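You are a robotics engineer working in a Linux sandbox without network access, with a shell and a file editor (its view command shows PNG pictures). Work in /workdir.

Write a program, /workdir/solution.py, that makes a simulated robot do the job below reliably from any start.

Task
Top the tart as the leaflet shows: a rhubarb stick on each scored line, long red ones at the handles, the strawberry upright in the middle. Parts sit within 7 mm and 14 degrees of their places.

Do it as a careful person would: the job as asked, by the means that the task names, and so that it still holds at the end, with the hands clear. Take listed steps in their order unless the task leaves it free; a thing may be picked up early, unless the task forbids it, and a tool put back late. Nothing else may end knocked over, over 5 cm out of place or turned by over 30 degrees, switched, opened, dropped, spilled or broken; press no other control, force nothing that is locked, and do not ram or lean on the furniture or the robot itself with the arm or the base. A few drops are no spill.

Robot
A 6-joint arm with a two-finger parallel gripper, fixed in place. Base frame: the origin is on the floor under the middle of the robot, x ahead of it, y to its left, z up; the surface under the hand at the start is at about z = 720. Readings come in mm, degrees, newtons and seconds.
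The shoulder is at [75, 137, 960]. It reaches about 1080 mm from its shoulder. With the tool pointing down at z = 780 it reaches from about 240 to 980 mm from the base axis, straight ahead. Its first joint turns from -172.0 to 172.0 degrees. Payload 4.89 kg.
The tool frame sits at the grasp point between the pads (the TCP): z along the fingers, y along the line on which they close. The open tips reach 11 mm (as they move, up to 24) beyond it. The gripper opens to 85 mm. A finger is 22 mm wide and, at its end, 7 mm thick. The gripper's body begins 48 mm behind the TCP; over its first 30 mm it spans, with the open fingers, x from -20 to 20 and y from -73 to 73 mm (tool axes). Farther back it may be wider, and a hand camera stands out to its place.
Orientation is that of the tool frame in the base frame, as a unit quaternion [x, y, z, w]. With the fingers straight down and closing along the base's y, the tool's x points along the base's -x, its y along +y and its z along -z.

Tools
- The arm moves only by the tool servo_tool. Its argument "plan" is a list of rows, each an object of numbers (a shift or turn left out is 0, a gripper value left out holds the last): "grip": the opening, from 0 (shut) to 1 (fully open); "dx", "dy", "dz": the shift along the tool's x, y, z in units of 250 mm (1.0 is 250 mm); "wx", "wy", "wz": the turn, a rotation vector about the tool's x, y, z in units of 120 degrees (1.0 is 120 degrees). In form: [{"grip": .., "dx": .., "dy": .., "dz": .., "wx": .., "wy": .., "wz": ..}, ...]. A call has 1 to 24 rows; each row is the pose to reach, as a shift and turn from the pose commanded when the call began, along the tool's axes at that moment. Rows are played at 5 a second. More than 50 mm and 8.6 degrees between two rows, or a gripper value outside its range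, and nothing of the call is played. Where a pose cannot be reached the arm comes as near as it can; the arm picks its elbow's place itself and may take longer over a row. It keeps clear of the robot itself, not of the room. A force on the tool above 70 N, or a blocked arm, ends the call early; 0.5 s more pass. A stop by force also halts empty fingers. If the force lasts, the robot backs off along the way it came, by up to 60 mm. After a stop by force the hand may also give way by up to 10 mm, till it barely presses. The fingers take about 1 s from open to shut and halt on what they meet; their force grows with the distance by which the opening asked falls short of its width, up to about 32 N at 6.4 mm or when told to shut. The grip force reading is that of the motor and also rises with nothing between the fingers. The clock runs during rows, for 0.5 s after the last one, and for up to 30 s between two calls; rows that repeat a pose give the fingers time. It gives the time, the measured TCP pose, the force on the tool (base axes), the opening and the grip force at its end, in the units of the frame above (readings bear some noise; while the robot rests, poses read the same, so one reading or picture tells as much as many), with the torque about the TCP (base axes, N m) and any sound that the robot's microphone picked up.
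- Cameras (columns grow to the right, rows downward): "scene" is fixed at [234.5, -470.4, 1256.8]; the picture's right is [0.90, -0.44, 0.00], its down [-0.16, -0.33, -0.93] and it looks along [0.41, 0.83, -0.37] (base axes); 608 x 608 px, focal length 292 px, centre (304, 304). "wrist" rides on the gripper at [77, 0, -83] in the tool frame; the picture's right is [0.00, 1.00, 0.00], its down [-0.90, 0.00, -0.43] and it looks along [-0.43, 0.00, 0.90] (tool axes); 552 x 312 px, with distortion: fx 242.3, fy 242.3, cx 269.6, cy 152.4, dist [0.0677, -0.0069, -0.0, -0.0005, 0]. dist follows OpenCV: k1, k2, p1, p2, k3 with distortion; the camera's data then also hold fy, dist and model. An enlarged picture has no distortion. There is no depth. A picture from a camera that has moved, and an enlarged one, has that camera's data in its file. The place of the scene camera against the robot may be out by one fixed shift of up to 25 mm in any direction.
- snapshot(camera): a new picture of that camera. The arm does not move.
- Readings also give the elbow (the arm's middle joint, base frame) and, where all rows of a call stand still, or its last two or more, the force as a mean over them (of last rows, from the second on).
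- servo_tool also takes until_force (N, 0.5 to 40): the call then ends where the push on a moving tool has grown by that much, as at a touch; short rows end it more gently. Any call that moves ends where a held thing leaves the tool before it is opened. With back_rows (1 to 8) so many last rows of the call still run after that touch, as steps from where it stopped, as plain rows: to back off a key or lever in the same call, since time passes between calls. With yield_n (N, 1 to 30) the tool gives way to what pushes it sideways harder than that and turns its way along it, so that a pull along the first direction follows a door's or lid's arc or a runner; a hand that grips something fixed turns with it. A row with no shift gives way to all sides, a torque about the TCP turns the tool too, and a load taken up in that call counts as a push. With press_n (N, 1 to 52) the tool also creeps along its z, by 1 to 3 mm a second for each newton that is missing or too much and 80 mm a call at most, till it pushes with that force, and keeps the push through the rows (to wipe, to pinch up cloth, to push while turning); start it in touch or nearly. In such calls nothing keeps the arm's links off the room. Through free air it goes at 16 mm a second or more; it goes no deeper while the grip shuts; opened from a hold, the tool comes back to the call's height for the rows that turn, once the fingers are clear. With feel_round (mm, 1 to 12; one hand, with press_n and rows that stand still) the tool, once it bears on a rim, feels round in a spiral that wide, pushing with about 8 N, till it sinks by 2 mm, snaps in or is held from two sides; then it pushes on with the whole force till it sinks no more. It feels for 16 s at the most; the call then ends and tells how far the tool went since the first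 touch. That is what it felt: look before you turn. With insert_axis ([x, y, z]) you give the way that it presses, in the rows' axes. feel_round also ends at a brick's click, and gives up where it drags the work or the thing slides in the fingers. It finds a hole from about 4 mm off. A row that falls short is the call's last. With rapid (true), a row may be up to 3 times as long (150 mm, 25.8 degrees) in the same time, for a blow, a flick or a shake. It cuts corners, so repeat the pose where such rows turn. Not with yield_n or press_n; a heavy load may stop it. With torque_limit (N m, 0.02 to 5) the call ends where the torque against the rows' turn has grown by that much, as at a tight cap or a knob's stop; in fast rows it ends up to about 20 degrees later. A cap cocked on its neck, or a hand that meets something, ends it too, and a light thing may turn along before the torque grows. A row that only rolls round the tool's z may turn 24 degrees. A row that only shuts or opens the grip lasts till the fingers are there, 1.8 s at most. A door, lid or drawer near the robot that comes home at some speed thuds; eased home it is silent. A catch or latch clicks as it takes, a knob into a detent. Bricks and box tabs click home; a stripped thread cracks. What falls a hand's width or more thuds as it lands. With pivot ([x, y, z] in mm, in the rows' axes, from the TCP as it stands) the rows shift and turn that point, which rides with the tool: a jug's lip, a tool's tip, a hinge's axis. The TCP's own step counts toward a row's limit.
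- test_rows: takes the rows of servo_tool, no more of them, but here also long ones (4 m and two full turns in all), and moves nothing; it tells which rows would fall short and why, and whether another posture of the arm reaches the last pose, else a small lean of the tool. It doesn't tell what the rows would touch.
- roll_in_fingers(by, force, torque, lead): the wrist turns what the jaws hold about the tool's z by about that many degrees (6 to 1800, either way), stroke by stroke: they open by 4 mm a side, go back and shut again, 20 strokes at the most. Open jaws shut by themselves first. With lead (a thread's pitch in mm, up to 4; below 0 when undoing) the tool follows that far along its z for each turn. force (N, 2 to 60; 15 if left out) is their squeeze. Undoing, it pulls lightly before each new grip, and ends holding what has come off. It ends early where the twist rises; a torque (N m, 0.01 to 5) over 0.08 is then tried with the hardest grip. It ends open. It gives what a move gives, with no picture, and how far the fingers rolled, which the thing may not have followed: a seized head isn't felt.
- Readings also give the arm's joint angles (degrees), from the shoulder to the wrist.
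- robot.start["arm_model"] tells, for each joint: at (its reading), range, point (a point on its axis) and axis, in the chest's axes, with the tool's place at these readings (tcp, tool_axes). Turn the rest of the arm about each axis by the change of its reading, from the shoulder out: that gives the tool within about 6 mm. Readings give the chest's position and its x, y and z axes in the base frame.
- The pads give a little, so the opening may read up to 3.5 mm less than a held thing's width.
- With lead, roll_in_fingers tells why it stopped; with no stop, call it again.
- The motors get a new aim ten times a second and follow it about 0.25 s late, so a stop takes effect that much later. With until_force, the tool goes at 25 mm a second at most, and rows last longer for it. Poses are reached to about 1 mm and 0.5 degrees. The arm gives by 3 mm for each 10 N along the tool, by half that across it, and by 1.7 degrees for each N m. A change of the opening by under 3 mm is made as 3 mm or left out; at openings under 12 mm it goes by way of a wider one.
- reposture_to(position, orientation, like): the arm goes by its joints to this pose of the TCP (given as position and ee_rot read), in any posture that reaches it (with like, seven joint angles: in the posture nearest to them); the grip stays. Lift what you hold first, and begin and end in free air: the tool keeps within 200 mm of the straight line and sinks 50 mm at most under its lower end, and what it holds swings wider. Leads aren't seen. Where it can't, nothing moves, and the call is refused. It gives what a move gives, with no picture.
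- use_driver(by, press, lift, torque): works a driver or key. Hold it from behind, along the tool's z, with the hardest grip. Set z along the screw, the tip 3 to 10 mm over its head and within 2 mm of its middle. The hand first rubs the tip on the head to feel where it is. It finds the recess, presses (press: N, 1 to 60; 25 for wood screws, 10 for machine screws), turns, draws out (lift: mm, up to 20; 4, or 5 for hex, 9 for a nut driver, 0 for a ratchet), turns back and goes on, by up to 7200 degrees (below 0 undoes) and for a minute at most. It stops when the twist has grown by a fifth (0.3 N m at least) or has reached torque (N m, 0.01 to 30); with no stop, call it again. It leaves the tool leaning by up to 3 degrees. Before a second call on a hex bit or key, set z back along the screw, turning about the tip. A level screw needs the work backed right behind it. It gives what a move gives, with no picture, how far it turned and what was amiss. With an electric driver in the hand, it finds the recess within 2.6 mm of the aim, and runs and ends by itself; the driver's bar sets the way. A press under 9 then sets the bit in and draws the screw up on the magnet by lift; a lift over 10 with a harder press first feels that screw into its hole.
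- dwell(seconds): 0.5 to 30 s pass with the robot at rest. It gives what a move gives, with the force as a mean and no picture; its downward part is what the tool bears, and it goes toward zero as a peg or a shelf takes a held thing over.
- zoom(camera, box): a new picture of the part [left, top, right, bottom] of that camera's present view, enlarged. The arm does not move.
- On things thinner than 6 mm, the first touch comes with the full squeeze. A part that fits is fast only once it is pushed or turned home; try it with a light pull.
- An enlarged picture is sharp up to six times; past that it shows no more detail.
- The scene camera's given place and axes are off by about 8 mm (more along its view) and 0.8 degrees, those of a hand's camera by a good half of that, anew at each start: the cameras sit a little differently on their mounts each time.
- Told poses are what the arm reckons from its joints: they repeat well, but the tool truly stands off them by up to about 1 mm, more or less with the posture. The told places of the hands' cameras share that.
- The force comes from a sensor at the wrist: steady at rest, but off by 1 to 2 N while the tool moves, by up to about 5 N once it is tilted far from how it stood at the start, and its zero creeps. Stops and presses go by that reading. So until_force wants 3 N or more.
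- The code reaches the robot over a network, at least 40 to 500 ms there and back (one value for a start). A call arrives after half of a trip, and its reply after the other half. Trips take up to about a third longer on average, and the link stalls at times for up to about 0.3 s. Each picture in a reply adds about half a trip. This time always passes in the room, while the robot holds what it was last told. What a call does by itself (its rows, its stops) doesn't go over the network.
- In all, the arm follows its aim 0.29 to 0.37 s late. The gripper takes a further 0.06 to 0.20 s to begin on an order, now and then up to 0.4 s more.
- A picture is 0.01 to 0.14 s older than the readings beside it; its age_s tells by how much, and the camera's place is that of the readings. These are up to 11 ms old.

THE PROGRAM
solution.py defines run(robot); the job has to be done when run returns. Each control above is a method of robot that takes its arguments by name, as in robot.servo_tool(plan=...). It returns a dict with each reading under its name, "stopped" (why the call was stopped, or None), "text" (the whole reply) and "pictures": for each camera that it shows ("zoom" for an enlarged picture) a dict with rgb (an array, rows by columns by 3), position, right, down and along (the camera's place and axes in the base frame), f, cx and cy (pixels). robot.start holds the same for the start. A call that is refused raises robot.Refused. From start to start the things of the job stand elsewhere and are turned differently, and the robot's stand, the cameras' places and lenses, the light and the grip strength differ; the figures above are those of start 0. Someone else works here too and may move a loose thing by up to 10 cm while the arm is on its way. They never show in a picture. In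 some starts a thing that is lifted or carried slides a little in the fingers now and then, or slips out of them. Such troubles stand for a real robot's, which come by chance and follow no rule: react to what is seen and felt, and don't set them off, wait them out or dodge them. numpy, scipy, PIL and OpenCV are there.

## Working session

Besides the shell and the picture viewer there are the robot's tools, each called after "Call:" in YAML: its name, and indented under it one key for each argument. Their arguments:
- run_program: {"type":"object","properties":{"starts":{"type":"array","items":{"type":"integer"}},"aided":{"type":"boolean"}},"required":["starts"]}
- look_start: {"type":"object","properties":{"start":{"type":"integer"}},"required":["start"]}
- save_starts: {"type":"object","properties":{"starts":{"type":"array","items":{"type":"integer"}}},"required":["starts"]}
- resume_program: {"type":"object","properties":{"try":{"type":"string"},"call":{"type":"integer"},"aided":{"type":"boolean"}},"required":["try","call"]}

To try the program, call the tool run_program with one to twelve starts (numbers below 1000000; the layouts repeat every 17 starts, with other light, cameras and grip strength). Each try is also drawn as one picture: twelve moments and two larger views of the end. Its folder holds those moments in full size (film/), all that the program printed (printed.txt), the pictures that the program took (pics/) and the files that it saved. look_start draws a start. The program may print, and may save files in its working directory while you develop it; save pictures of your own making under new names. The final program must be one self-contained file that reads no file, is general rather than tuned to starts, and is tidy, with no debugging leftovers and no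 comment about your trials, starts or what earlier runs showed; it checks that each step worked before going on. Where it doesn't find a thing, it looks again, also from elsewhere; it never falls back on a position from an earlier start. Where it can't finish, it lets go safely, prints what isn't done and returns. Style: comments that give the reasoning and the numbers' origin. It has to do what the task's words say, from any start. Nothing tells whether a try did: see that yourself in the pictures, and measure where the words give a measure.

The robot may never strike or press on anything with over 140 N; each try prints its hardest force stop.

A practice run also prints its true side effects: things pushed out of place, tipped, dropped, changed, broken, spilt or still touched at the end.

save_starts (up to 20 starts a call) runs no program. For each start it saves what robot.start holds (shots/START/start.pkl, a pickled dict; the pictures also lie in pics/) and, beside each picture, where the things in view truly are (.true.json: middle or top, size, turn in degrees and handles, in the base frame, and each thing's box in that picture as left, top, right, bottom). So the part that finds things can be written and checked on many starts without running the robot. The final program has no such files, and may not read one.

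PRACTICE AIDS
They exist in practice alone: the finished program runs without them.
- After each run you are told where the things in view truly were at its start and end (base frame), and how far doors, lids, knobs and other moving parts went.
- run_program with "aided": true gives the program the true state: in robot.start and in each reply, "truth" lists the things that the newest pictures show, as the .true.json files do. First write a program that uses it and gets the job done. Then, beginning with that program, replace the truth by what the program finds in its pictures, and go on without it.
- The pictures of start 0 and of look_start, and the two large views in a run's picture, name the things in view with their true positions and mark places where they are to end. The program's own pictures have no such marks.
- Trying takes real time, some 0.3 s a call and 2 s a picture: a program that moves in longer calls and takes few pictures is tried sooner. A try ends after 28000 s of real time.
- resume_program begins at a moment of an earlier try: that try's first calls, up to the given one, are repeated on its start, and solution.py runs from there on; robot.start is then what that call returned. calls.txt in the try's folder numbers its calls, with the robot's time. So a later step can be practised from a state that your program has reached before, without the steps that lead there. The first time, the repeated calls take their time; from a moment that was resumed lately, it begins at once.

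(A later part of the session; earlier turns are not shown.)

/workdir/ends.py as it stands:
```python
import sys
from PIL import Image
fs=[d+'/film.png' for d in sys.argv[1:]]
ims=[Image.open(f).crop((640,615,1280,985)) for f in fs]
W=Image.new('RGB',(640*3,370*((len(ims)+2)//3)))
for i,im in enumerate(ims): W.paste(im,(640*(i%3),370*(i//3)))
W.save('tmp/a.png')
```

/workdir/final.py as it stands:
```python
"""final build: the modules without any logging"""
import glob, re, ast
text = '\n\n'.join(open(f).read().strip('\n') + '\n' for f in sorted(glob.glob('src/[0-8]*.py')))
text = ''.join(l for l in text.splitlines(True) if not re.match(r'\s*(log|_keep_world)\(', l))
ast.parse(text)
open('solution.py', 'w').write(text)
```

Call:
run_program:
  starts: [25,27,30,31,32,33]
  aided: true

```text
start 25: the program ran to its end; ended at 1156 s after 481 calls; force stops 0; side effects: none; picture: runs/044_start25/film.png
truly, at the start (base frame, mm): long red rhubarb stick middle [356.0, 751.0, 736.0], turned -21.0 degrees; long green rhubarb stick middle [139.0, 680.0, 736.0], turned -45.0 degrees; long red rhubarb stick middle [512.0, 286.0, 736.0], turned 114.0 degrees; long green rhubarb stick middle [369.0, 850.0, 734.0], turned 1.0 degrees; long red rhubarb stick middle [302.0, 821.0, 736.0], turned 50.0 degrees; long green rhubarb stick middle [661.0, 268.0, 736.0], turned 87.0 degrees; long red rhubarb stick middle [642.0, 330.0, 736.0], turned 38.0 degrees; long red rhubarb stick middle [611.0, 223.0, 736.0], turned 51.0 degrees; long green rhubarb stick middle [572.0, 265.0, 736.0], turned 40.0 degrees; long red rhubarb stick middle [317.0, 729.0, 736.0], turned 130.0 degrees; long green rhubarb stick middle [711.0, 395.0, 736.0], turned 43.0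 degrees; short pink rhubarb stick middle [583.0, 349.0, 736.0], turned -124.0 degrees; short pink rhubarb stick middle [742.0, 457.0, 735.0], turned -155.0 degrees; short pink rhubarb stick middle [834.0, 422.0, 728.0], turned 176.0 degrees; strawberry middle [386.0, 374.0, 735.0], turned -147.0 degrees; tart dish middle [495.0, 552.0, 736.0], turned -45.0 degrees
truly, at the end (base frame, mm): long red rhubarb stick middle [414.0, 529.0, 750.0], turned 15.0 degrees; long green rhubarb stick middle [414.0, 572.0, 750.0], turned -15.0 degrees; long red rhubarb stick middle [473.0, 471.0, 750.0], turned 75.0 degrees; long green rhubarb stick middle [552.0, 611.0, 750.0], turned 45.0 degrees; long red rhubarb stick middle [514.0, 632.0, 750.0], turned 74.0 degrees; long green rhubarb stick middle [574.0, 530.0, 750.0], turned -15.0 degrees; long red rhubarb stick middle [554.0, 494.0, 750.0], turned -44.0 degrees; long green rhubarb stick middle [473.0, 632.0, 750.0], turned -75.0 degrees; long red rhubarb stick middle [574.0, 574.0, 750.0], turned 15.0 degrees; long green rhubarb stick middle [437.0, 494.0, 750.0], turned 45.0 degrees; long red rhubarb stick middle [438.0, 608.0, 750.0], turned 136.0 degrees; long green rhubarb stick middle [514.0, 473.0, 750.0], turned -74.0 degrees; short pink rhubarb stick middle [468.0, 526.0, 750.0], turned -135.0 degrees; short pink rhubarb stick middle [460.0, 562.0, 750.0], turned 166.0 degrees; short pink rhubarb stick middle [504.0, 516.0, 750.0], turned -75.0 degrees; short pink rhubarb stick middle [485.0, 586.0, 750.0], turned -74.0 degrees
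The tart is topped.
clock 1154.3 calls 481 views 173 cpu 237

start 27: the program ran to its end; ended at 1356 s after 530 calls; force stops 0; side effects: none; picture: runs/044_start27/film.png
truly, at the start (base frame, mm): long red rhubarb stick middle [600.0, 711.0, 728.0], turned 141.0 degrees; long green rhubarb stick middle [195.0, 578.0, 728.0], turned 127.0 degrees; long red rhubarb stick middle [558.0, 227.0, 728.0], turned 20.0 degrees; long green rhubarb stick middle [458.0, 766.0, 736.0], turned 30.0 degrees; long green rhubarb stick middle [810.0, 272.0, 736.0], turned 42.0 degrees; long red rhubarb stick middle [733.0, 318.0, 736.0], turned 72.0 degrees; long green rhubarb stick middle [349.0, 739.0, 736.0], turned -122.0 degrees; long red rhubarb stick middle [741.0, 206.0, 736.0], turned 52.0 degrees; long green rhubarb stick middle [646.0, 225.0, 735.0], turned 16.0 degrees; long red rhubarb stick middle [399.0, 609.0, 736.0], turned 166.0 degrees; long green rhubarb stick middle [825.0, 362.0, 736.0], turned -132.0 degrees; short pink rhubarb stick middle [351.0, 449.0, 728.0], turned 147.0 degrees; short pink rhubarb stick middle [718.0, 431.0, 728.0], turned -126.0 degrees; short pink rhubarb stick middle [785.0, 440.0, 736.0], turned 147.0 degrees; short pink rhubarb stick middle [891.0, 365.0, 736.0], turned -163.0 degrees; short pink rhubarb stick middle [291.0, 558.0, 736.0], turned 179.0 degrees
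truly, at the end (base frame, mm): long red rhubarb stick middle [588.0, 560.0, 750.0], turned 75.0 degrees; long green rhubarb stick middle [545.0, 561.0, 750.0], turned 105.0 degrees; long red rhubarb stick middle [486.0, 459.0, 750.0], turned 15.0 degrees; long green rhubarb stick middle [624.0, 539.0, 750.0], turned 45.0 degrees; long red rhubarb stick middle [647.0, 502.0, 750.0], turned 15.0 degrees; long green rhubarb stick middle [645.0, 459.0, 750.0], turned -15.0 degrees; long red rhubarb stick middle [544.0, 402.0, 750.0], turned 76.0 degrees; long green rhubarb stick middle [486.0, 501.0, 750.0], turned 165.0 degrees; long red rhubarb stick middle [624.0, 424.0, 750.0], turned 135.0 degrees; long green rhubarb stick middle [505.0, 424.0, 750.0], turned -138.0 degrees; long red rhubarb stick middle [508.0, 540.0, 750.0], turned 135.0 degrees; long green rhubarb stick middle [588.0, 399.0, 750.0], turned 105.0 degrees; short pink rhubarb stick middle [531.0, 490.0, 750.0], turned 165.0 degrees; short pink rhubarb stick middle [541.0, 455.0, 750.0], turned -135.0 degrees; short pink rhubarb stick middle [574.0, 444.0, 750.0], turned 105.0 degrees; short pink rhubarb stick middle [555.0, 515.0, 750.0], turned 105.0 degrees
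The tart is topped.
clock 1355.0 calls 530 views 185 cpu 235

start 30: the program ran to its end; ended at 1329 s after 581 calls; force stops 0; side effects: none; picture: runs/044_start30/film.png
truly, at the start (base frame, mm): long green rhubarb stick middle [120.0, 776.0, 734.0], turned -110.0 degrees; long red rhubarb stick middle [469.0, 344.0, 736.0], turned -18.0 degrees; long green rhubarb stick middle [316.0, 825.0, 736.0], turned 35.0 degrees; long red rhubarb stick middle [347.0, 910.0, 732.0], turned 16.0 degrees; long green rhubarb stick middle [689.0, 343.0, 736.0], turned -50.0 degrees; long red rhubarb stick middle [656.0, 406.0, 736.0], turned -166.0 degrees; long green rhubarb stick middle [147.0, 839.0, 727.0], turned -135.0 degrees; long red rhubarb stick middle [590.0, 258.0, 736.0], turned 53.0 degrees; long green rhubarb stick middle [544.0, 319.0, 736.0], turned 54.0 degrees; long red rhubarb stick middle [286.0, 718.0, 736.0], turned 51.0 degrees; long green rhubarb stick middle [730.0, 487.0, 733.0], turned -17.0 degrees; short pink rhubarb stick middle [312.0, 650.0, 728.0], turned -124.0 degrees; short pink rhubarb stick middle [576.0, 395.0, 736.0], turned -167.0 degrees; short pink rhubarb stick middle [679.0, 530.0, 735.0], turned -11.0 degrees; short pink rhubarb stick middle [741.0, 417.0, 736.0], turned 134.0 degrees; short pink rhubarb stick middle [255.0, 777.0, 736.0], turned -113.0 degrees
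truly, at the end (base frame, mm): long red rhubarb stick middle [379.0, 566.0, 750.0], turned 15.0 degrees; long green rhubarb stick middle [518.0, 646.0, 750.0], turned -136.0 degrees; long red rhubarb stick middle [438.0, 507.0, 750.0], turned -107.0 degrees; long green rhubarb stick middle [379.0, 608.0, 750.0], turned -15.0 degrees; long red rhubarb stick middle [481.0, 668.0, 750.0], turned 75.0 degrees; long green rhubarb stick middle [480.0, 509.0, 750.0], turned 105.0 degrees; long red rhubarb stick middle [518.0, 527.0, 750.0], turned 135.0 degrees; long green rhubarb stick middle [437.0, 667.0, 750.0], turned -75.0 degrees; long red rhubarb stick middle [540.0, 609.0, 750.0], turned 15.0 degrees; long green rhubarb stick middle [401.0, 529.0, 750.0], turned 45.0 degrees; long red rhubarb stick middle [400.0, 646.0, 750.0], turned 135.0 degrees; long green rhubarb stick middle [539.0, 566.0, 750.0], turned -15.0 degrees; short pink rhubarb stick middle [424.0, 596.0, 750.0], turned 165.0 degrees; short pink rhubarb stick middle [434.0, 562.0, 750.0], turned -135.0 degrees; short pink rhubarb stick middle [469.0, 551.0, 750.0], turned -75.0 degrees; short pink rhubarb stick middle [495.0, 577.0, 750.0], turned -15.0 degrees
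The tart is topped.
clock 1328.0 calls 581 views 189 cpu 294

start 31: the program ran to its end; ended at 1501 s after 577 calls; force stops 0; side effects: none; picture: runs/044_start31/film.png
truly, at the start (base frame, mm): long green rhubarb stick middle [76.0, 570.0, 736.0], turned -129.0 degrees; long red rhubarb stick middle [315.0, 353.0, 728.0], turned 57.0 degrees; long red rhubarb stick middle [250.0, 771.0, 736.0], turned 151.0 degrees; long green rhubarb stick middle [643.0, 239.0, 736.0], turned 54.0 degrees; long red rhubarb stick middle [605.0, 257.0, 736.0], turned -135.0 degrees; long green rhubarb stick middle [150.0, 732.0, 734.0], turned -2.0 degrees; long red rhubarb stick middle [519.0, 110.0, 735.0], turned 12.0 degrees; long green rhubarb stick middle [515.0, 192.0, 736.0], turned 42.0 degrees; long red rhubarb stick middle [243.0, 598.0, 736.0], turned 52.0 degrees; long green rhubarb stick middle [649.0, 327.0, 736.0], turned 44.0 degrees; short pink rhubarb stick middle [235.0, 531.0, 734.0], turned -45.0 degrees; short pink rhubarb stick middle [528.0, 334.0, 736.0], turned 75.0 degrees; short pink rhubarb stick middle [570.0, 378.0, 736.0], turned -135.0 degrees; short pink rhubarb stick middle [689.0, 287.0, 736.0], turned 43.0 degrees; strawberry middle [267.0, 397.0, 735.0], turned -80.0 degrees; end panel middle [742.0, 241.0, 806.0], turned 45.0 degrees
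truly, at the end (base frame, mm): long red rhubarb stick middle [365.0, 538.0, 750.0], turned 135.0 degrees; long green rhubarb stick middle [403.0, 560.0, 750.0], turned -75.0 degrees; long red rhubarb stick middle [343.0, 460.0, 750.0], turned -163.0 degrees; long green rhubarb stick middle [343.0, 502.0, 750.0], turned -15.0 degrees; long red rhubarb stick middle [503.0, 502.0, 750.0], turned -165.0 degrees; long green rhubarb stick middle [504.0, 461.0, 750.0], turned -15.0 degrees; long red rhubarb stick middle [403.0, 401.0, 750.0], turned -105.0 degrees; long green rhubarb stick middle [483.0, 540.0, 750.0], turned -135.0 degrees; long red rhubarb stick middle [445.0, 561.0, 750.0], turned 75.0 degrees; long green rhubarb stick middle [366.0, 423.0, 750.0], turned 45.0 degrees; long red rhubarb stick middle [481.0, 423.0, 750.0], turned 135.0 degrees; long green rhubarb stick middle [444.0, 402.0, 750.0], turned 105.0 degrees; short pink rhubarb stick middle [388.0, 490.0, 750.0], turned -15.0 degrees; short pink rhubarb stick middle [434.0, 445.0, 750.0], turned 105.0 degrees; short pink rhubarb stick middle [398.0, 455.0, 750.0], turned -135.0 degrees; short pink rhubarb stick middle [459.0, 471.0, 750.0], turned -15.0 degrees
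The tart is topped.
clock 1499.9 calls 577 views 200 cpu 280

start 32: the program ran to its end; ended at 1141 s after 545 calls; force stops 0; side effects: none; picture: runs/044_start32/film.png
truly, at the start (base frame, mm): long red rhubarb stick middle [744.0, -415.0, 736.0], turned 121.0 degrees; long green rhubarb stick middle [633.0, -111.0, 736.0], turned 83.0 degrees; long red rhubarb stick middle [302.0, -510.0, 736.0], turned 157.0 degrees; long green rhubarb stick middle [764.0, -355.0, 736.0], turned 22.0 degrees; long red rhubarb stick middle [855.0, -300.0, 736.0], turned -22.0 degrees; long green rhubarb stick middle [255.0, -657.0, 736.0], turned -47.0 degrees; long red rhubarb stick middle [305.0, -636.0, 736.0], turned 178.0 degrees; long green rhubarb stick middle [790.0, -170.0, 727.0], turned 135.0 degrees; long red rhubarb stick middle [104.0, -587.0, 732.0], turned 14.0 degrees; long green rhubarb stick middle [187.0, -513.0, 735.0], turned -168.0 degrees; long red rhubarb stick middle [672.0, -356.0, 736.0], turned 112.0 degrees; long green rhubarb stick middle [362.0, -684.0, 736.0], turned -46.0 degrees; short pink rhubarb stick middle [529.0, -225.0, 736.0], turned 20.0 degrees; short pink rhubarb stick middle [369.0, -607.0, 736.0], turned -148.0 degrees; short pink rhubarb stick middle [442.0, -675.0, 736.0], turned -178.0 degrees; short pink rhubarb stick middle [349.0, -742.0, 736.0], turned 12.0 degrees
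truly, at the end (base frame, mm): long red rhubarb stick middle [459.0, -517.0, 750.0], turned 45.0 degrees; long green rhubarb stick middle [574.0, -519.0, 750.0], turned -45.0 degrees; long red rhubarb stick middle [495.0, -381.0, 750.0], turned 105.0 degrees; long green rhubarb stick middle [538.0, -380.0, 750.0], turned 75.0 degrees; long red rhubarb stick middle [536.0, -540.0, 750.0], turned -75.0 degrees; long green rhubarb stick middle [496.0, -539.0, 750.0], turned -106.0 degrees; long red rhubarb stick middle [437.0, -439.0, 750.0], turned 165.0 degrees; long green rhubarb stick middle [596.0, -439.0, 750.0], turned -165.0 degrees; long red rhubarb stick middle [595.0, -482.0, 750.0], turned -16.0 degrees; long green rhubarb stick middle [459.0, -401.0, 750.0], turned 137.0 degrees; long red rhubarb stick middle [575.0, -402.0, 750.0], turned 45.0 degrees; long green rhubarb stick middle [437.0, -481.0, 750.0], turned 15.0 degrees; short pink rhubarb stick middle [507.0, -496.0, 750.0], turned 75.0 degrees; short pink rhubarb stick middle [490.0, -434.0, 750.0], turned -45.0 degrees; short pink rhubarb stick middle [480.0, -469.0, 750.0], turned -165.0 degrees; short pink rhubarb stick middle [552.0, -451.0, 750.0], turned 14.0 degrees
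The tart is topped.
clock 1139.7 calls 545 views 182 cpu 224

start 33: the program ran to its end; ended at 1134 s after 437 calls; force stops 0; side effects: none; picture: runs/044_start33/film.png
truly, at the start (base frame, mm): long red rhubarb stick middle [425.0, 669.0, 736.0], turned -120.0 degrees; long green rhubarb stick middle [123.0, 597.0, 733.0], turned 23.0 degrees; long red rhubarb stick middle [540.0, 215.0, 736.0], turned 85.0 degrees; long green rhubarb stick middle [397.0, 753.0, 736.0], turned -88.0 degrees; long red rhubarb stick middle [315.0, 794.0, 736.0], turned 179.0 degrees; long green rhubarb stick middle [711.0, 266.0, 736.0], turned -49.0 degrees; long red rhubarb stick middle [632.0, 264.0, 736.0], turned 15.0 degrees; long green rhubarb stick middle [271.0, 710.0, 736.0], turned 11.0 degrees; long red rhubarb stick middle [632.0, 161.0, 736.0], turned 55.0 degrees; long green rhubarb stick middle [591.0, 200.0, 736.0], turned 44.0 degrees; long red rhubarb stick middle [300.0, 589.0, 736.0], turned -49.0 degrees; long green rhubarb stick middle [743.0, 376.0, 736.0], turned -175.0 degrees; short pink rhubarb stick middle [256.0, 502.0, 736.0], turned -166.0 degrees; short pink rhubarb stick middle [683.0, 344.0, 736.0], turned 9.0 degrees; short pink rhubarb stick middle [670.0, 417.0, 736.0], turned 49.0 degrees; short pink rhubarb stick middle [761.0, 301.0, 736.0], turned 45.0 degrees
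truly, at the end (base frame, mm): long red rhubarb stick middle [436.0, 539.0, 750.0], turned -45.0 degrees; long green rhubarb stick middle [475.0, 561.0, 750.0], turned 105.0 degrees; long red rhubarb stick middle [476.0, 400.0, 750.0], turned 76.0 degrees; long green rhubarb stick middle [554.0, 539.0, 750.0], turned -135.0 degrees; long red rhubarb stick middle [517.0, 560.0, 750.0], turned 76.0 degrees; long green rhubarb stick middle [516.0, 402.0, 750.0], turned -75.0 degrees; long red rhubarb stick middle [554.0, 423.0, 750.0], turned -45.0 degrees; long green rhubarb stick middle [416.0, 503.0, 750.0], turned 165.0 degrees; long red rhubarb stick middle [575.0, 502.0, 750.0], turned 15.0 degrees; long green rhubarb stick middle [438.0, 421.0, 750.0], turned 45.0 degrees; long red rhubarb stick middle [415.0, 459.0, 750.0], turned 15.0 degrees; long green rhubarb stick middle [575.0, 460.0, 750.0], turned 165.0 degrees; short pink rhubarb stick middle [460.0, 491.0, 750.0], turned 165.0 degrees; short pink rhubarb stick middle [505.0, 445.0, 750.0], turned -75.0 degrees; short pink rhubarb stick middle [470.0, 454.0, 750.0], turned 45.0 degrees; short pink rhubarb stick middle [530.0, 471.0, 750.0], turned -15.0 degrees
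The tart is topped.
clock 1133.6 calls 437 views 147 cpu 192
```

```bash
cd /workdir && for d in runs/044_*; do echo "== $d drops $(grep -c 'TEST DROP' $d/log.txt)"; grep -E "making room|blocked|no route|no way|no plan|put aside|search|Traceback|gone|stopped:|gripped [0-9.]+ 0\.[0-3] " $d/log.txt | cut -c1-140; done; python3 ends.py runs/044_*
```

```text
== runs/044_start25 drops 7
[716s c292 v93]   stopped: stopped in row 10: the held thing left the tool; the commanded pose is now the measured one [671.0, 410.8, 786.3]
== runs/044_start27 drops 7
[1047s c402 v130]   gone or other kind
[1206s c466 v157]   gone or other kind
[1256s c488 v167] search red
== runs/044_start30 drops 7
[1113s c489 v158]   no route to [154.1 834.5 791. ]
[1113s c489 v158]   no way there
[1113s c489 v158]   no route to [154.1 834.5 791. ]
[1113s c489 v158]   no way there
[1113s c489 v158]   no route to [154.1 834.5 791. ]
[1113s c489 v158]   no way there
[1113s c489 v158]   no route to [154.1 834.5 791. ]
[1113s c489 v158]   no way there
[1113s c489 v158]   no route to [154.1 834.5 791. ]
[1113s c489 v158]   no way there
== runs/044_start31 drops 7
[704s c279 v94]   gone or other kind
[850s c333 v115]   no plan
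[986s c383 v138]   no plan
[1004s c391 v144] making room for pink [427.4 448.4 750.6] gap 2.3 placed True
== runs/044_start32 drops 7
[243s c111 v38]   stopped: stopped in row 3: the held thing left the tool; the commanded pose is now the measured one [352.5, -741.3, 771.8]
== runs/044_start33 drops 7
```

View /workdir/tmp/a.png

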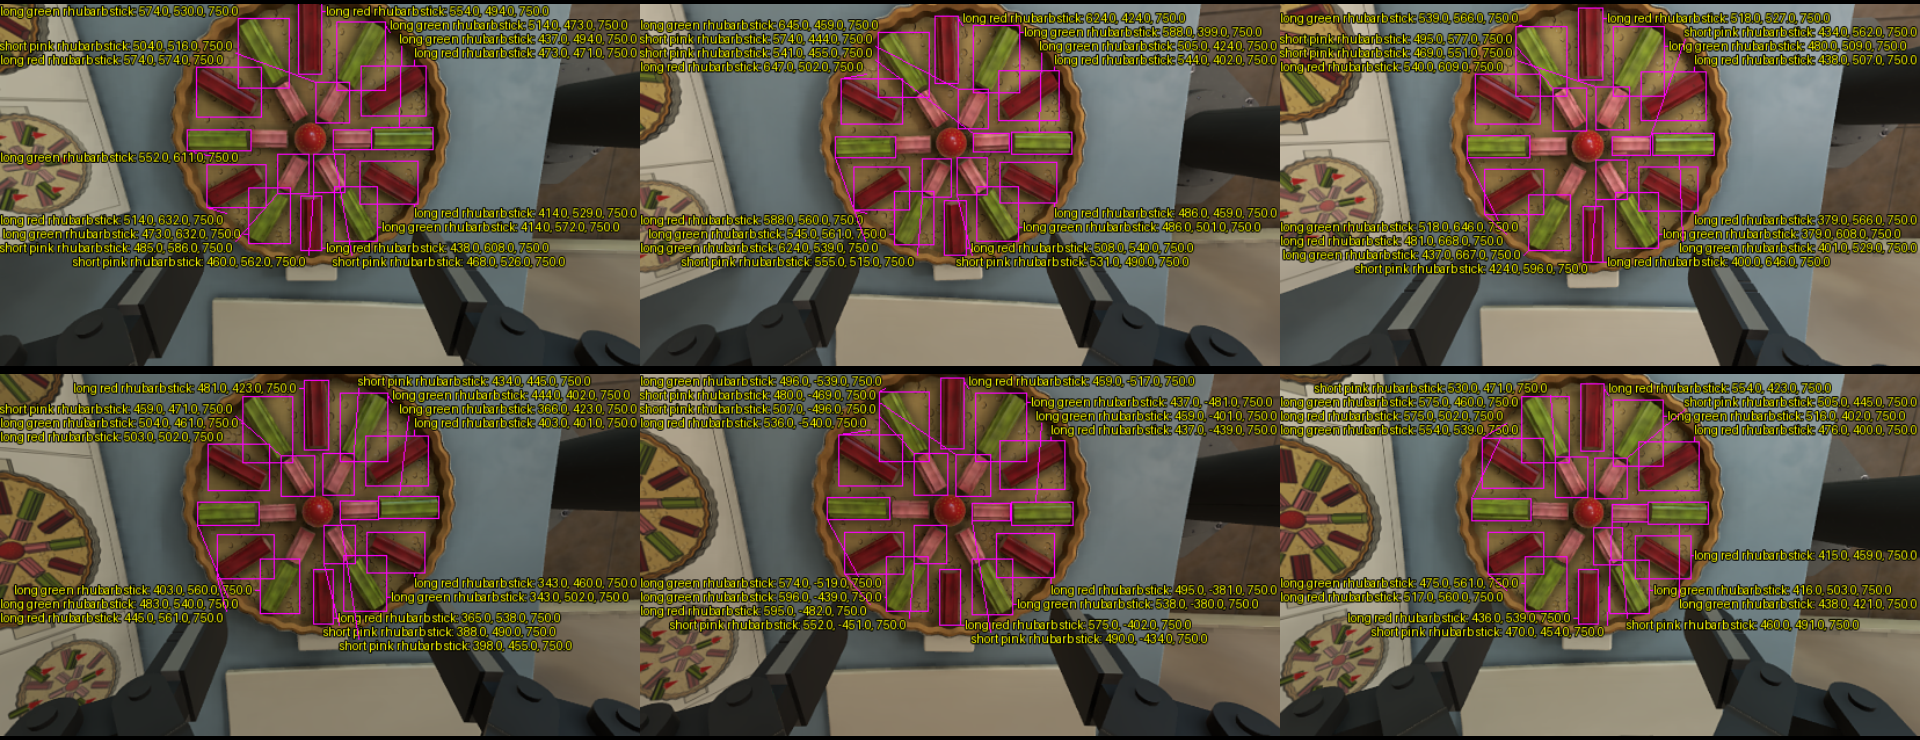

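```bash
cd /workdir && F() { grep -vE "tart \(|  check .* 0\.[5-9][0-9]? off \[[0-2]\.[0-9]? +[0-5]\.[0-9]?\]" | cut -c1-165; }; awk '/^\[(9[89]|1[0-3][0-9])[0-9]s/' runs/044_start27/log.txt | F | grep -vE "gripped|in hand 0|touch|check (strawberry|.* off \[[01])" | head -60; echo; awk '/^\[(109|11[0-6])[0-9]s/' runs/044_start30/log.txt | F | head -30
```

```text
[984s c379 v120]   check green 90 0.6 off [3.1 2.9] | TRUE d[ 0.9  1.6 -0.3] dyaw -0 tilt 0
[984s c379 v120]   check red 120 0.6 off [2.3 0. ] | TRUE d[-1.3  1.  -0.3] dyaw -0 tilt 0
[992s c382 v122] slot green 150 try 3 part green [516.5 407.1 750.3] 0.52 to 150
[999s c384 v123]   fit green 1 0.4 [521.9 409.3 750.3] y-108 p-0 r0 | TRUE d[-4.9  3.7 10.7] dyaw 18 tilt 28 cert 4.6 cover [0.9]
[1003s c386 v124]   fit green 2 0.54 [516.9 412.4 761. ] y-90 p-21 r-14 | TRUE d[0.1 0.6 0. ] dyaw -0 tilt 28 cert 11.8 cover [0.87, 0.99]
[1009s c388 v125]   fit green 3 0.57 [516.9 412.6 760.8] y-90 p-22 r-17 | TRUE d[0.1 0.4 0.2] dyaw -0 tilt 28 cert 20.8 cover [0.87, 0.99, 0.94]
[1009s c388 v125]   plan final 4.6 w 19 26 lean 27 in hand [ 8.   0.  22.7] goal [586.8 400.2 750.3] y105 p0 r0
[1026s c392 v125]   TEST DROP at [566.  400.7 822.6]
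[1029s c394 v125]   travel stopped [566.  400.9 822.8] [-0.5, -0.9, -0.1]
[1029s c394 v125]   lost at [566.  400.9 822.8] 6.0
[1029s c394 v125] inspect
[1032s c397 v127]   check red 120 0.44 off [2.2 1.4] | TRUE d[-1.3  1.9 -0.3] dyaw 1 tilt 0
[1040s c400 v129] slot red 120 try 2 part strawberry [541.7 386.2 757. ] 0.71 to None
[1047s c402 v130]   gone or other kind
[1047s c402 v130] inspect
[1058s c408 v134] slot red 120 try 3 part green [563.2 408.4 750.3] 0.73 to 150
[1064s c410 v135]   fit green 1 0.4 [564.8 415.1 750.3] y-24 p-0 r0 | TRUE d[-0.8 -3.1 10.7] dyaw 9 tilt 28 cert 2.0 cover [0.7]
[1068s c412 v136]   fit green 2 0.72 [564.1 411.5 761.6] y165 p28 r-0 | TRUE d[-0.1  0.5 -0.6] dyaw 0 tilt 28 cert 17.4 cover [0.81, 0.98]
[1075s c414 v137]   fit green 3 0.7 [563.9 411.5 761.3] y165 p28 r-0 | TRUE d[ 0.1  0.5 -0.3] dyaw 0 tilt 28 cert 30.5 cover [0.8, 0.99, 0.75]
[1075s c414 v137]   plan final 2.2 w 19 31 lean 0 in hand [ 0.  -0.  22.7] goal [586.8 400.2 750.3] y-75 p0 r0
[1089s c418 v137]   TEST DROP at [572.9 403.7 826.4]
[1093s c420 v137]   travel stopped [572.9 403.7 826.3] [-1.0, -0.8, 0.1]
[1093s c420 v137]   lost at [572.9 403.7 826.3] 6.8
[1093s c420 v137] inspect
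[1103s c426 v141] slot red 120 try 4 part green [561.2 397.8 750.3] 0.77 to 150
[1108s c428 v142]   fit green 1 0.52 [561.9 404.7 750.3] y-174 p0 r0 | TRUE d[-0.9 -2.7 10.7] dyaw 7 tilt 26 cert 2.3 cover [0.75]
[1116s c430 v143]   fit green 2 0.76 [560.4 400.5 761.9] y-167 p23 r-12 | TRUE d[ 0.6  1.5 -0.9] dyaw -0 tilt 26 cert 23.4 cover [0.81, 0.73]
[1121s c432 v144]   fit green 3 0.79 [560.6 400.6 761.7] y-167 p23 r-9 | TRUE d[ 0.4  1.4 -0.7] dyaw -0 tilt 26 cert 37.5 cover [0.82, 0.73, 0.86]
[1121s c432 v144]   plan final 1.8 w 19 31 lean 24 in hand [ 0.   0.  22.7] goal [586.8 400.2 750.3] y105 p0 r0
[1145s c441 v146] slot red 120 try 5 part red [544.6 401.2 750.3] 0.54 to 120
[1149s c443 v147]   fit red 1 0.63 [544.4 401.  750.3] y76 p-0 r-0 | TRUE d[-0.4  1.  -0.3] dyaw -0 tilt 0 cert 0.8 cover [0.93]
[1153s c445 v148]   fit red 2 0.81 [544.1 400.8 750.6] y76 p-3 r-3 | TRUE d[-0.1  1.2 -0.6] dyaw 0 tilt 0 cert 6.2 cover [0.94, 0.89]
[1153s c445 v148]   in place already
[1153s c445 v148] slot green 210 try 1 part green [810.1 270.1 736.3] 0.83 to 210
[1158s c447 v149]   fit green 1 0.88 [810.3 270.7 736.3] y41 p-0 r-0 | TRUE d[-0.3  1.3 -0.3] dyaw 1 tilt 0 cert 10.1 cover [0.94]
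[1164s c449 v150]   fit green 2 0.91 [810.2 270.8 736.3] y41 p-0 r-0 | TRUE d[-0.2  1.2 -0.3] dyaw 1 tilt 0 cert 19.4 cover [0.94, 0.95]
[1164s c449 v150]   plan stage 11.0 w 50 62 lean 30 in hand [ 4.  -0.  17.9] goal [369.5 467.9 728.3] y30 p0 r0
[1177s c453 v150]   TEST DROP at [552.1 401.7 802.6]
[1180s c455 v150]   travel stopped [552.1 401.6 802.7] [1.2, 0.5, -0.6]
[1180s c455 v150]   lost at [552.1 401.6 802.7] 38.0
[1185s c457 v151] inspect
[1192s c461 v154]   check green 90 0.71 off [3.  3.1] | TRUE d[ 0.7  1.3 -0.3] dyaw 0 tilt 0
[1201s c464 v156] slot red 120 try 6 part red [544.1 400.8 750.6] 0.85 to 120
[1206s c466 v157]   gone or other kind
[1206s c466 v157] inspect
[1218s c473 v162] slot red 120 try 7 part green [551.9 390.5 750.3] 0.86 to 210
[1225s c475 v163]   fit green 1 0.21 [573.6 372.7 765.4] y-165 p-0 r27 | TRUE ? cert 2.9 cover [0.26]
[1229s c477 v164]   fit green 2 0.65 [554.9 396.5 766.4] y34 p-1 r-0 | TRUE d[ 0.1  1.5 -0.4] dyaw 0 tilt 1 cert 27.2 cover [0.97, 0.94]
[1234s c479 v165]   fit green 3 0.62 [554.9 396.4 766.5] y34 p-0 r-0 | TRUE d[ 0.1  1.6 -0.5] dyaw 0 tilt 1 cert 42.8 cover [0.97, 0.95, 0.91]
[1234s c479 v165]   plan final 0.5 w 19 31 lean 0 in hand [ 0.  -0.  20.6] goal [645.2 458.6 750.3] y-15 p0 r0
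[1256s c488 v167] search red
[1268s c492 v169] slot red 120 try 9 part red [544.6 399.6 750.3] 0.84 to 120
[1275s c494 v170]   fit red 1 0.81 [544.9 400.8 750.3] y76 p0 r-0 | TRUE d[-0.9  1.2 -0.3] dyaw -0 tilt 0 cert 5.9 cover [0.93]
[1278s c496 v171]   fit red 2 0.75 [544.6 400.7 750.3] y76 p0 r-0 | TRUE d[-0.6  1.3 -0.3] dyaw -0 tilt 0 cert 13.4 cover [0.93, 0.87]
[1278s c496 v171]   in place already
[1278s c496 v171] slot green 270 try 1 part green [458.5 765.6 736.3] 0.85 to 270
[1284s c498 v172]   fit green 1 0.9 [457.9 765.5 736.3] y30 p0 r0 | TRUE d[ 0.1  0.5 -0.3] dyaw 0 tilt 0 cert 16.4 cover [0.92]
[1288s c500 v173]   fit green 2 0.85 [457.9 765.4 736.3] y30 p0 r0 | TRUE d[ 0.1  0.6 -0.3] dyaw 0 tilt 0 cert 35.4 cover [0.93, 0.89]
[1288s c500 v173]   plan final 1.1 w 19 31 lean 0 in hand [ 8.   0.  20.6] goal [623.8 538.3 750.3] y45 p0 r0
[1311s c509 v175] slot green 330 try 1 part green [194.4 577.5 728.3] 0.82 to 330

[1095s c485 v156]   fit green 1 0.86 [148.8 839.  728.6] y-135 p0 r-177 | TRUE d[-1.8 -0.  -1.6] dyaw 0 tilt 164 cert 1.5 cover [0.97]
[1106s c487 v157]   fit green 2 0.85 [148.2 839.9 726.8] y-135 p-1 r-165 | TRUE d[-1.2 -0.9  0.2] dyaw 0 tilt 164 cert 1.5 cover [0.98, 0.93]
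[1113s c489 v158]   fit green 3 0.81 [148.1 839.7 727.2] y-135 p0 r-165 | TRUE d[-1.1 -0.7 -0.2] dyaw -0 tilt 164 cert 6.1 cover [0.97, 0.93, 0.91]
[1113s c489 v158]   no route to [154.1 834.5 791. ]
[1113s c489 v158]   no way there
[1113s c489 v158]   no route to [154.1 834.5 791. ]
[1113s c489 v158]   no way there
[1113s c489 v158]   no route to [154.1 834.5 791. ]
[1113s c489 v158]   no way there
[1113s c489 v158]   no route to [154.1 834.5 791. ]
[1113s c489 v158]   no way there
[1113s c489 v158]   no route to [154.1 834.5 791. ]
[1113s c489 v158]   no way there
[1124s c491 v159] slot green 270 try 2 part green [120.2 778.4 728.7] 0.75 to 270
[1134s c493 v160]   fit green 1 0.41 [121.4 772.8 736.6] y-115 p-0 r0 | TRUE d[-1.4  3.2 -2.6] dyaw 5 tilt 19 cert 5.3 cover [0.88]
[1139s c495 v161]   fit green 2 0.8 [121.  776.7 733.9] y-111 p7 r18 | TRUE d[-1.  -0.7  0.1] dyaw 1 tilt 19 cert 4.2 cover [0.93, 0.99]
[1144s c497 v162]   fit green 3 0.78 [121.1 776.5 734.1] y-111 p8 r18 | TRUE d[-1.1 -0.5 -0.1] dyaw 1 tilt 19 cert 11.3 cover [0.93, 0.98, 0.91]
[1153s c499 v162]   cramped 12
[1156s c501 v163]   fit green 4 0.79 [121.1 776.2 734.5] y-110 p8 r18 | TRUE d[-1.1 -0.2 -0.5] dyaw 0 tilt 19 cert 16.9 cover [0.93, 0.97, 0.91, 0.99]
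[1156s c501 v163]   plan stage 12.3 w 50 62 lean 21 in hand [-0.   0.  17.9] goal [263.9 571.4 730.6] y-120 p0 r15
[1164s c503 v163]   gripped 48.8 15.6 width 50.0 [0.5, 1.4, 2.3] off [-1.   1.   2.2]
[1166s c504 v163]   cramped 12
```

```bash
cd /workdir && python3 final.py && wc solution.py && grep -n "log(" solution.py | head; awk 'length>120' solution.py | wc -l; python3 -m pyflakes solution.py 2>&1 | head; grep -n -i "stress\|truth\|trial\|start [0-9]\|TODO\|debug" solution.py | head -20
```

```text
  1981  12867 103485 solution.py
53:        """log(R/G), log(G/B) and log brightness. Shade leaves the first two alone and a
55:        logs = np.log(cv2.GaussianBlur(self.rgb.astype(np.float32), (0, 0), 0.7) + 6)
870:        logs = np.log([view.sample(view.rgb[..., channel], points) + 10 for channel in range(3)])
902:        evidence.append((np.log(1 - chance + chance * met) @ weight).max())
0
python3.13: No module named pyflakes
```

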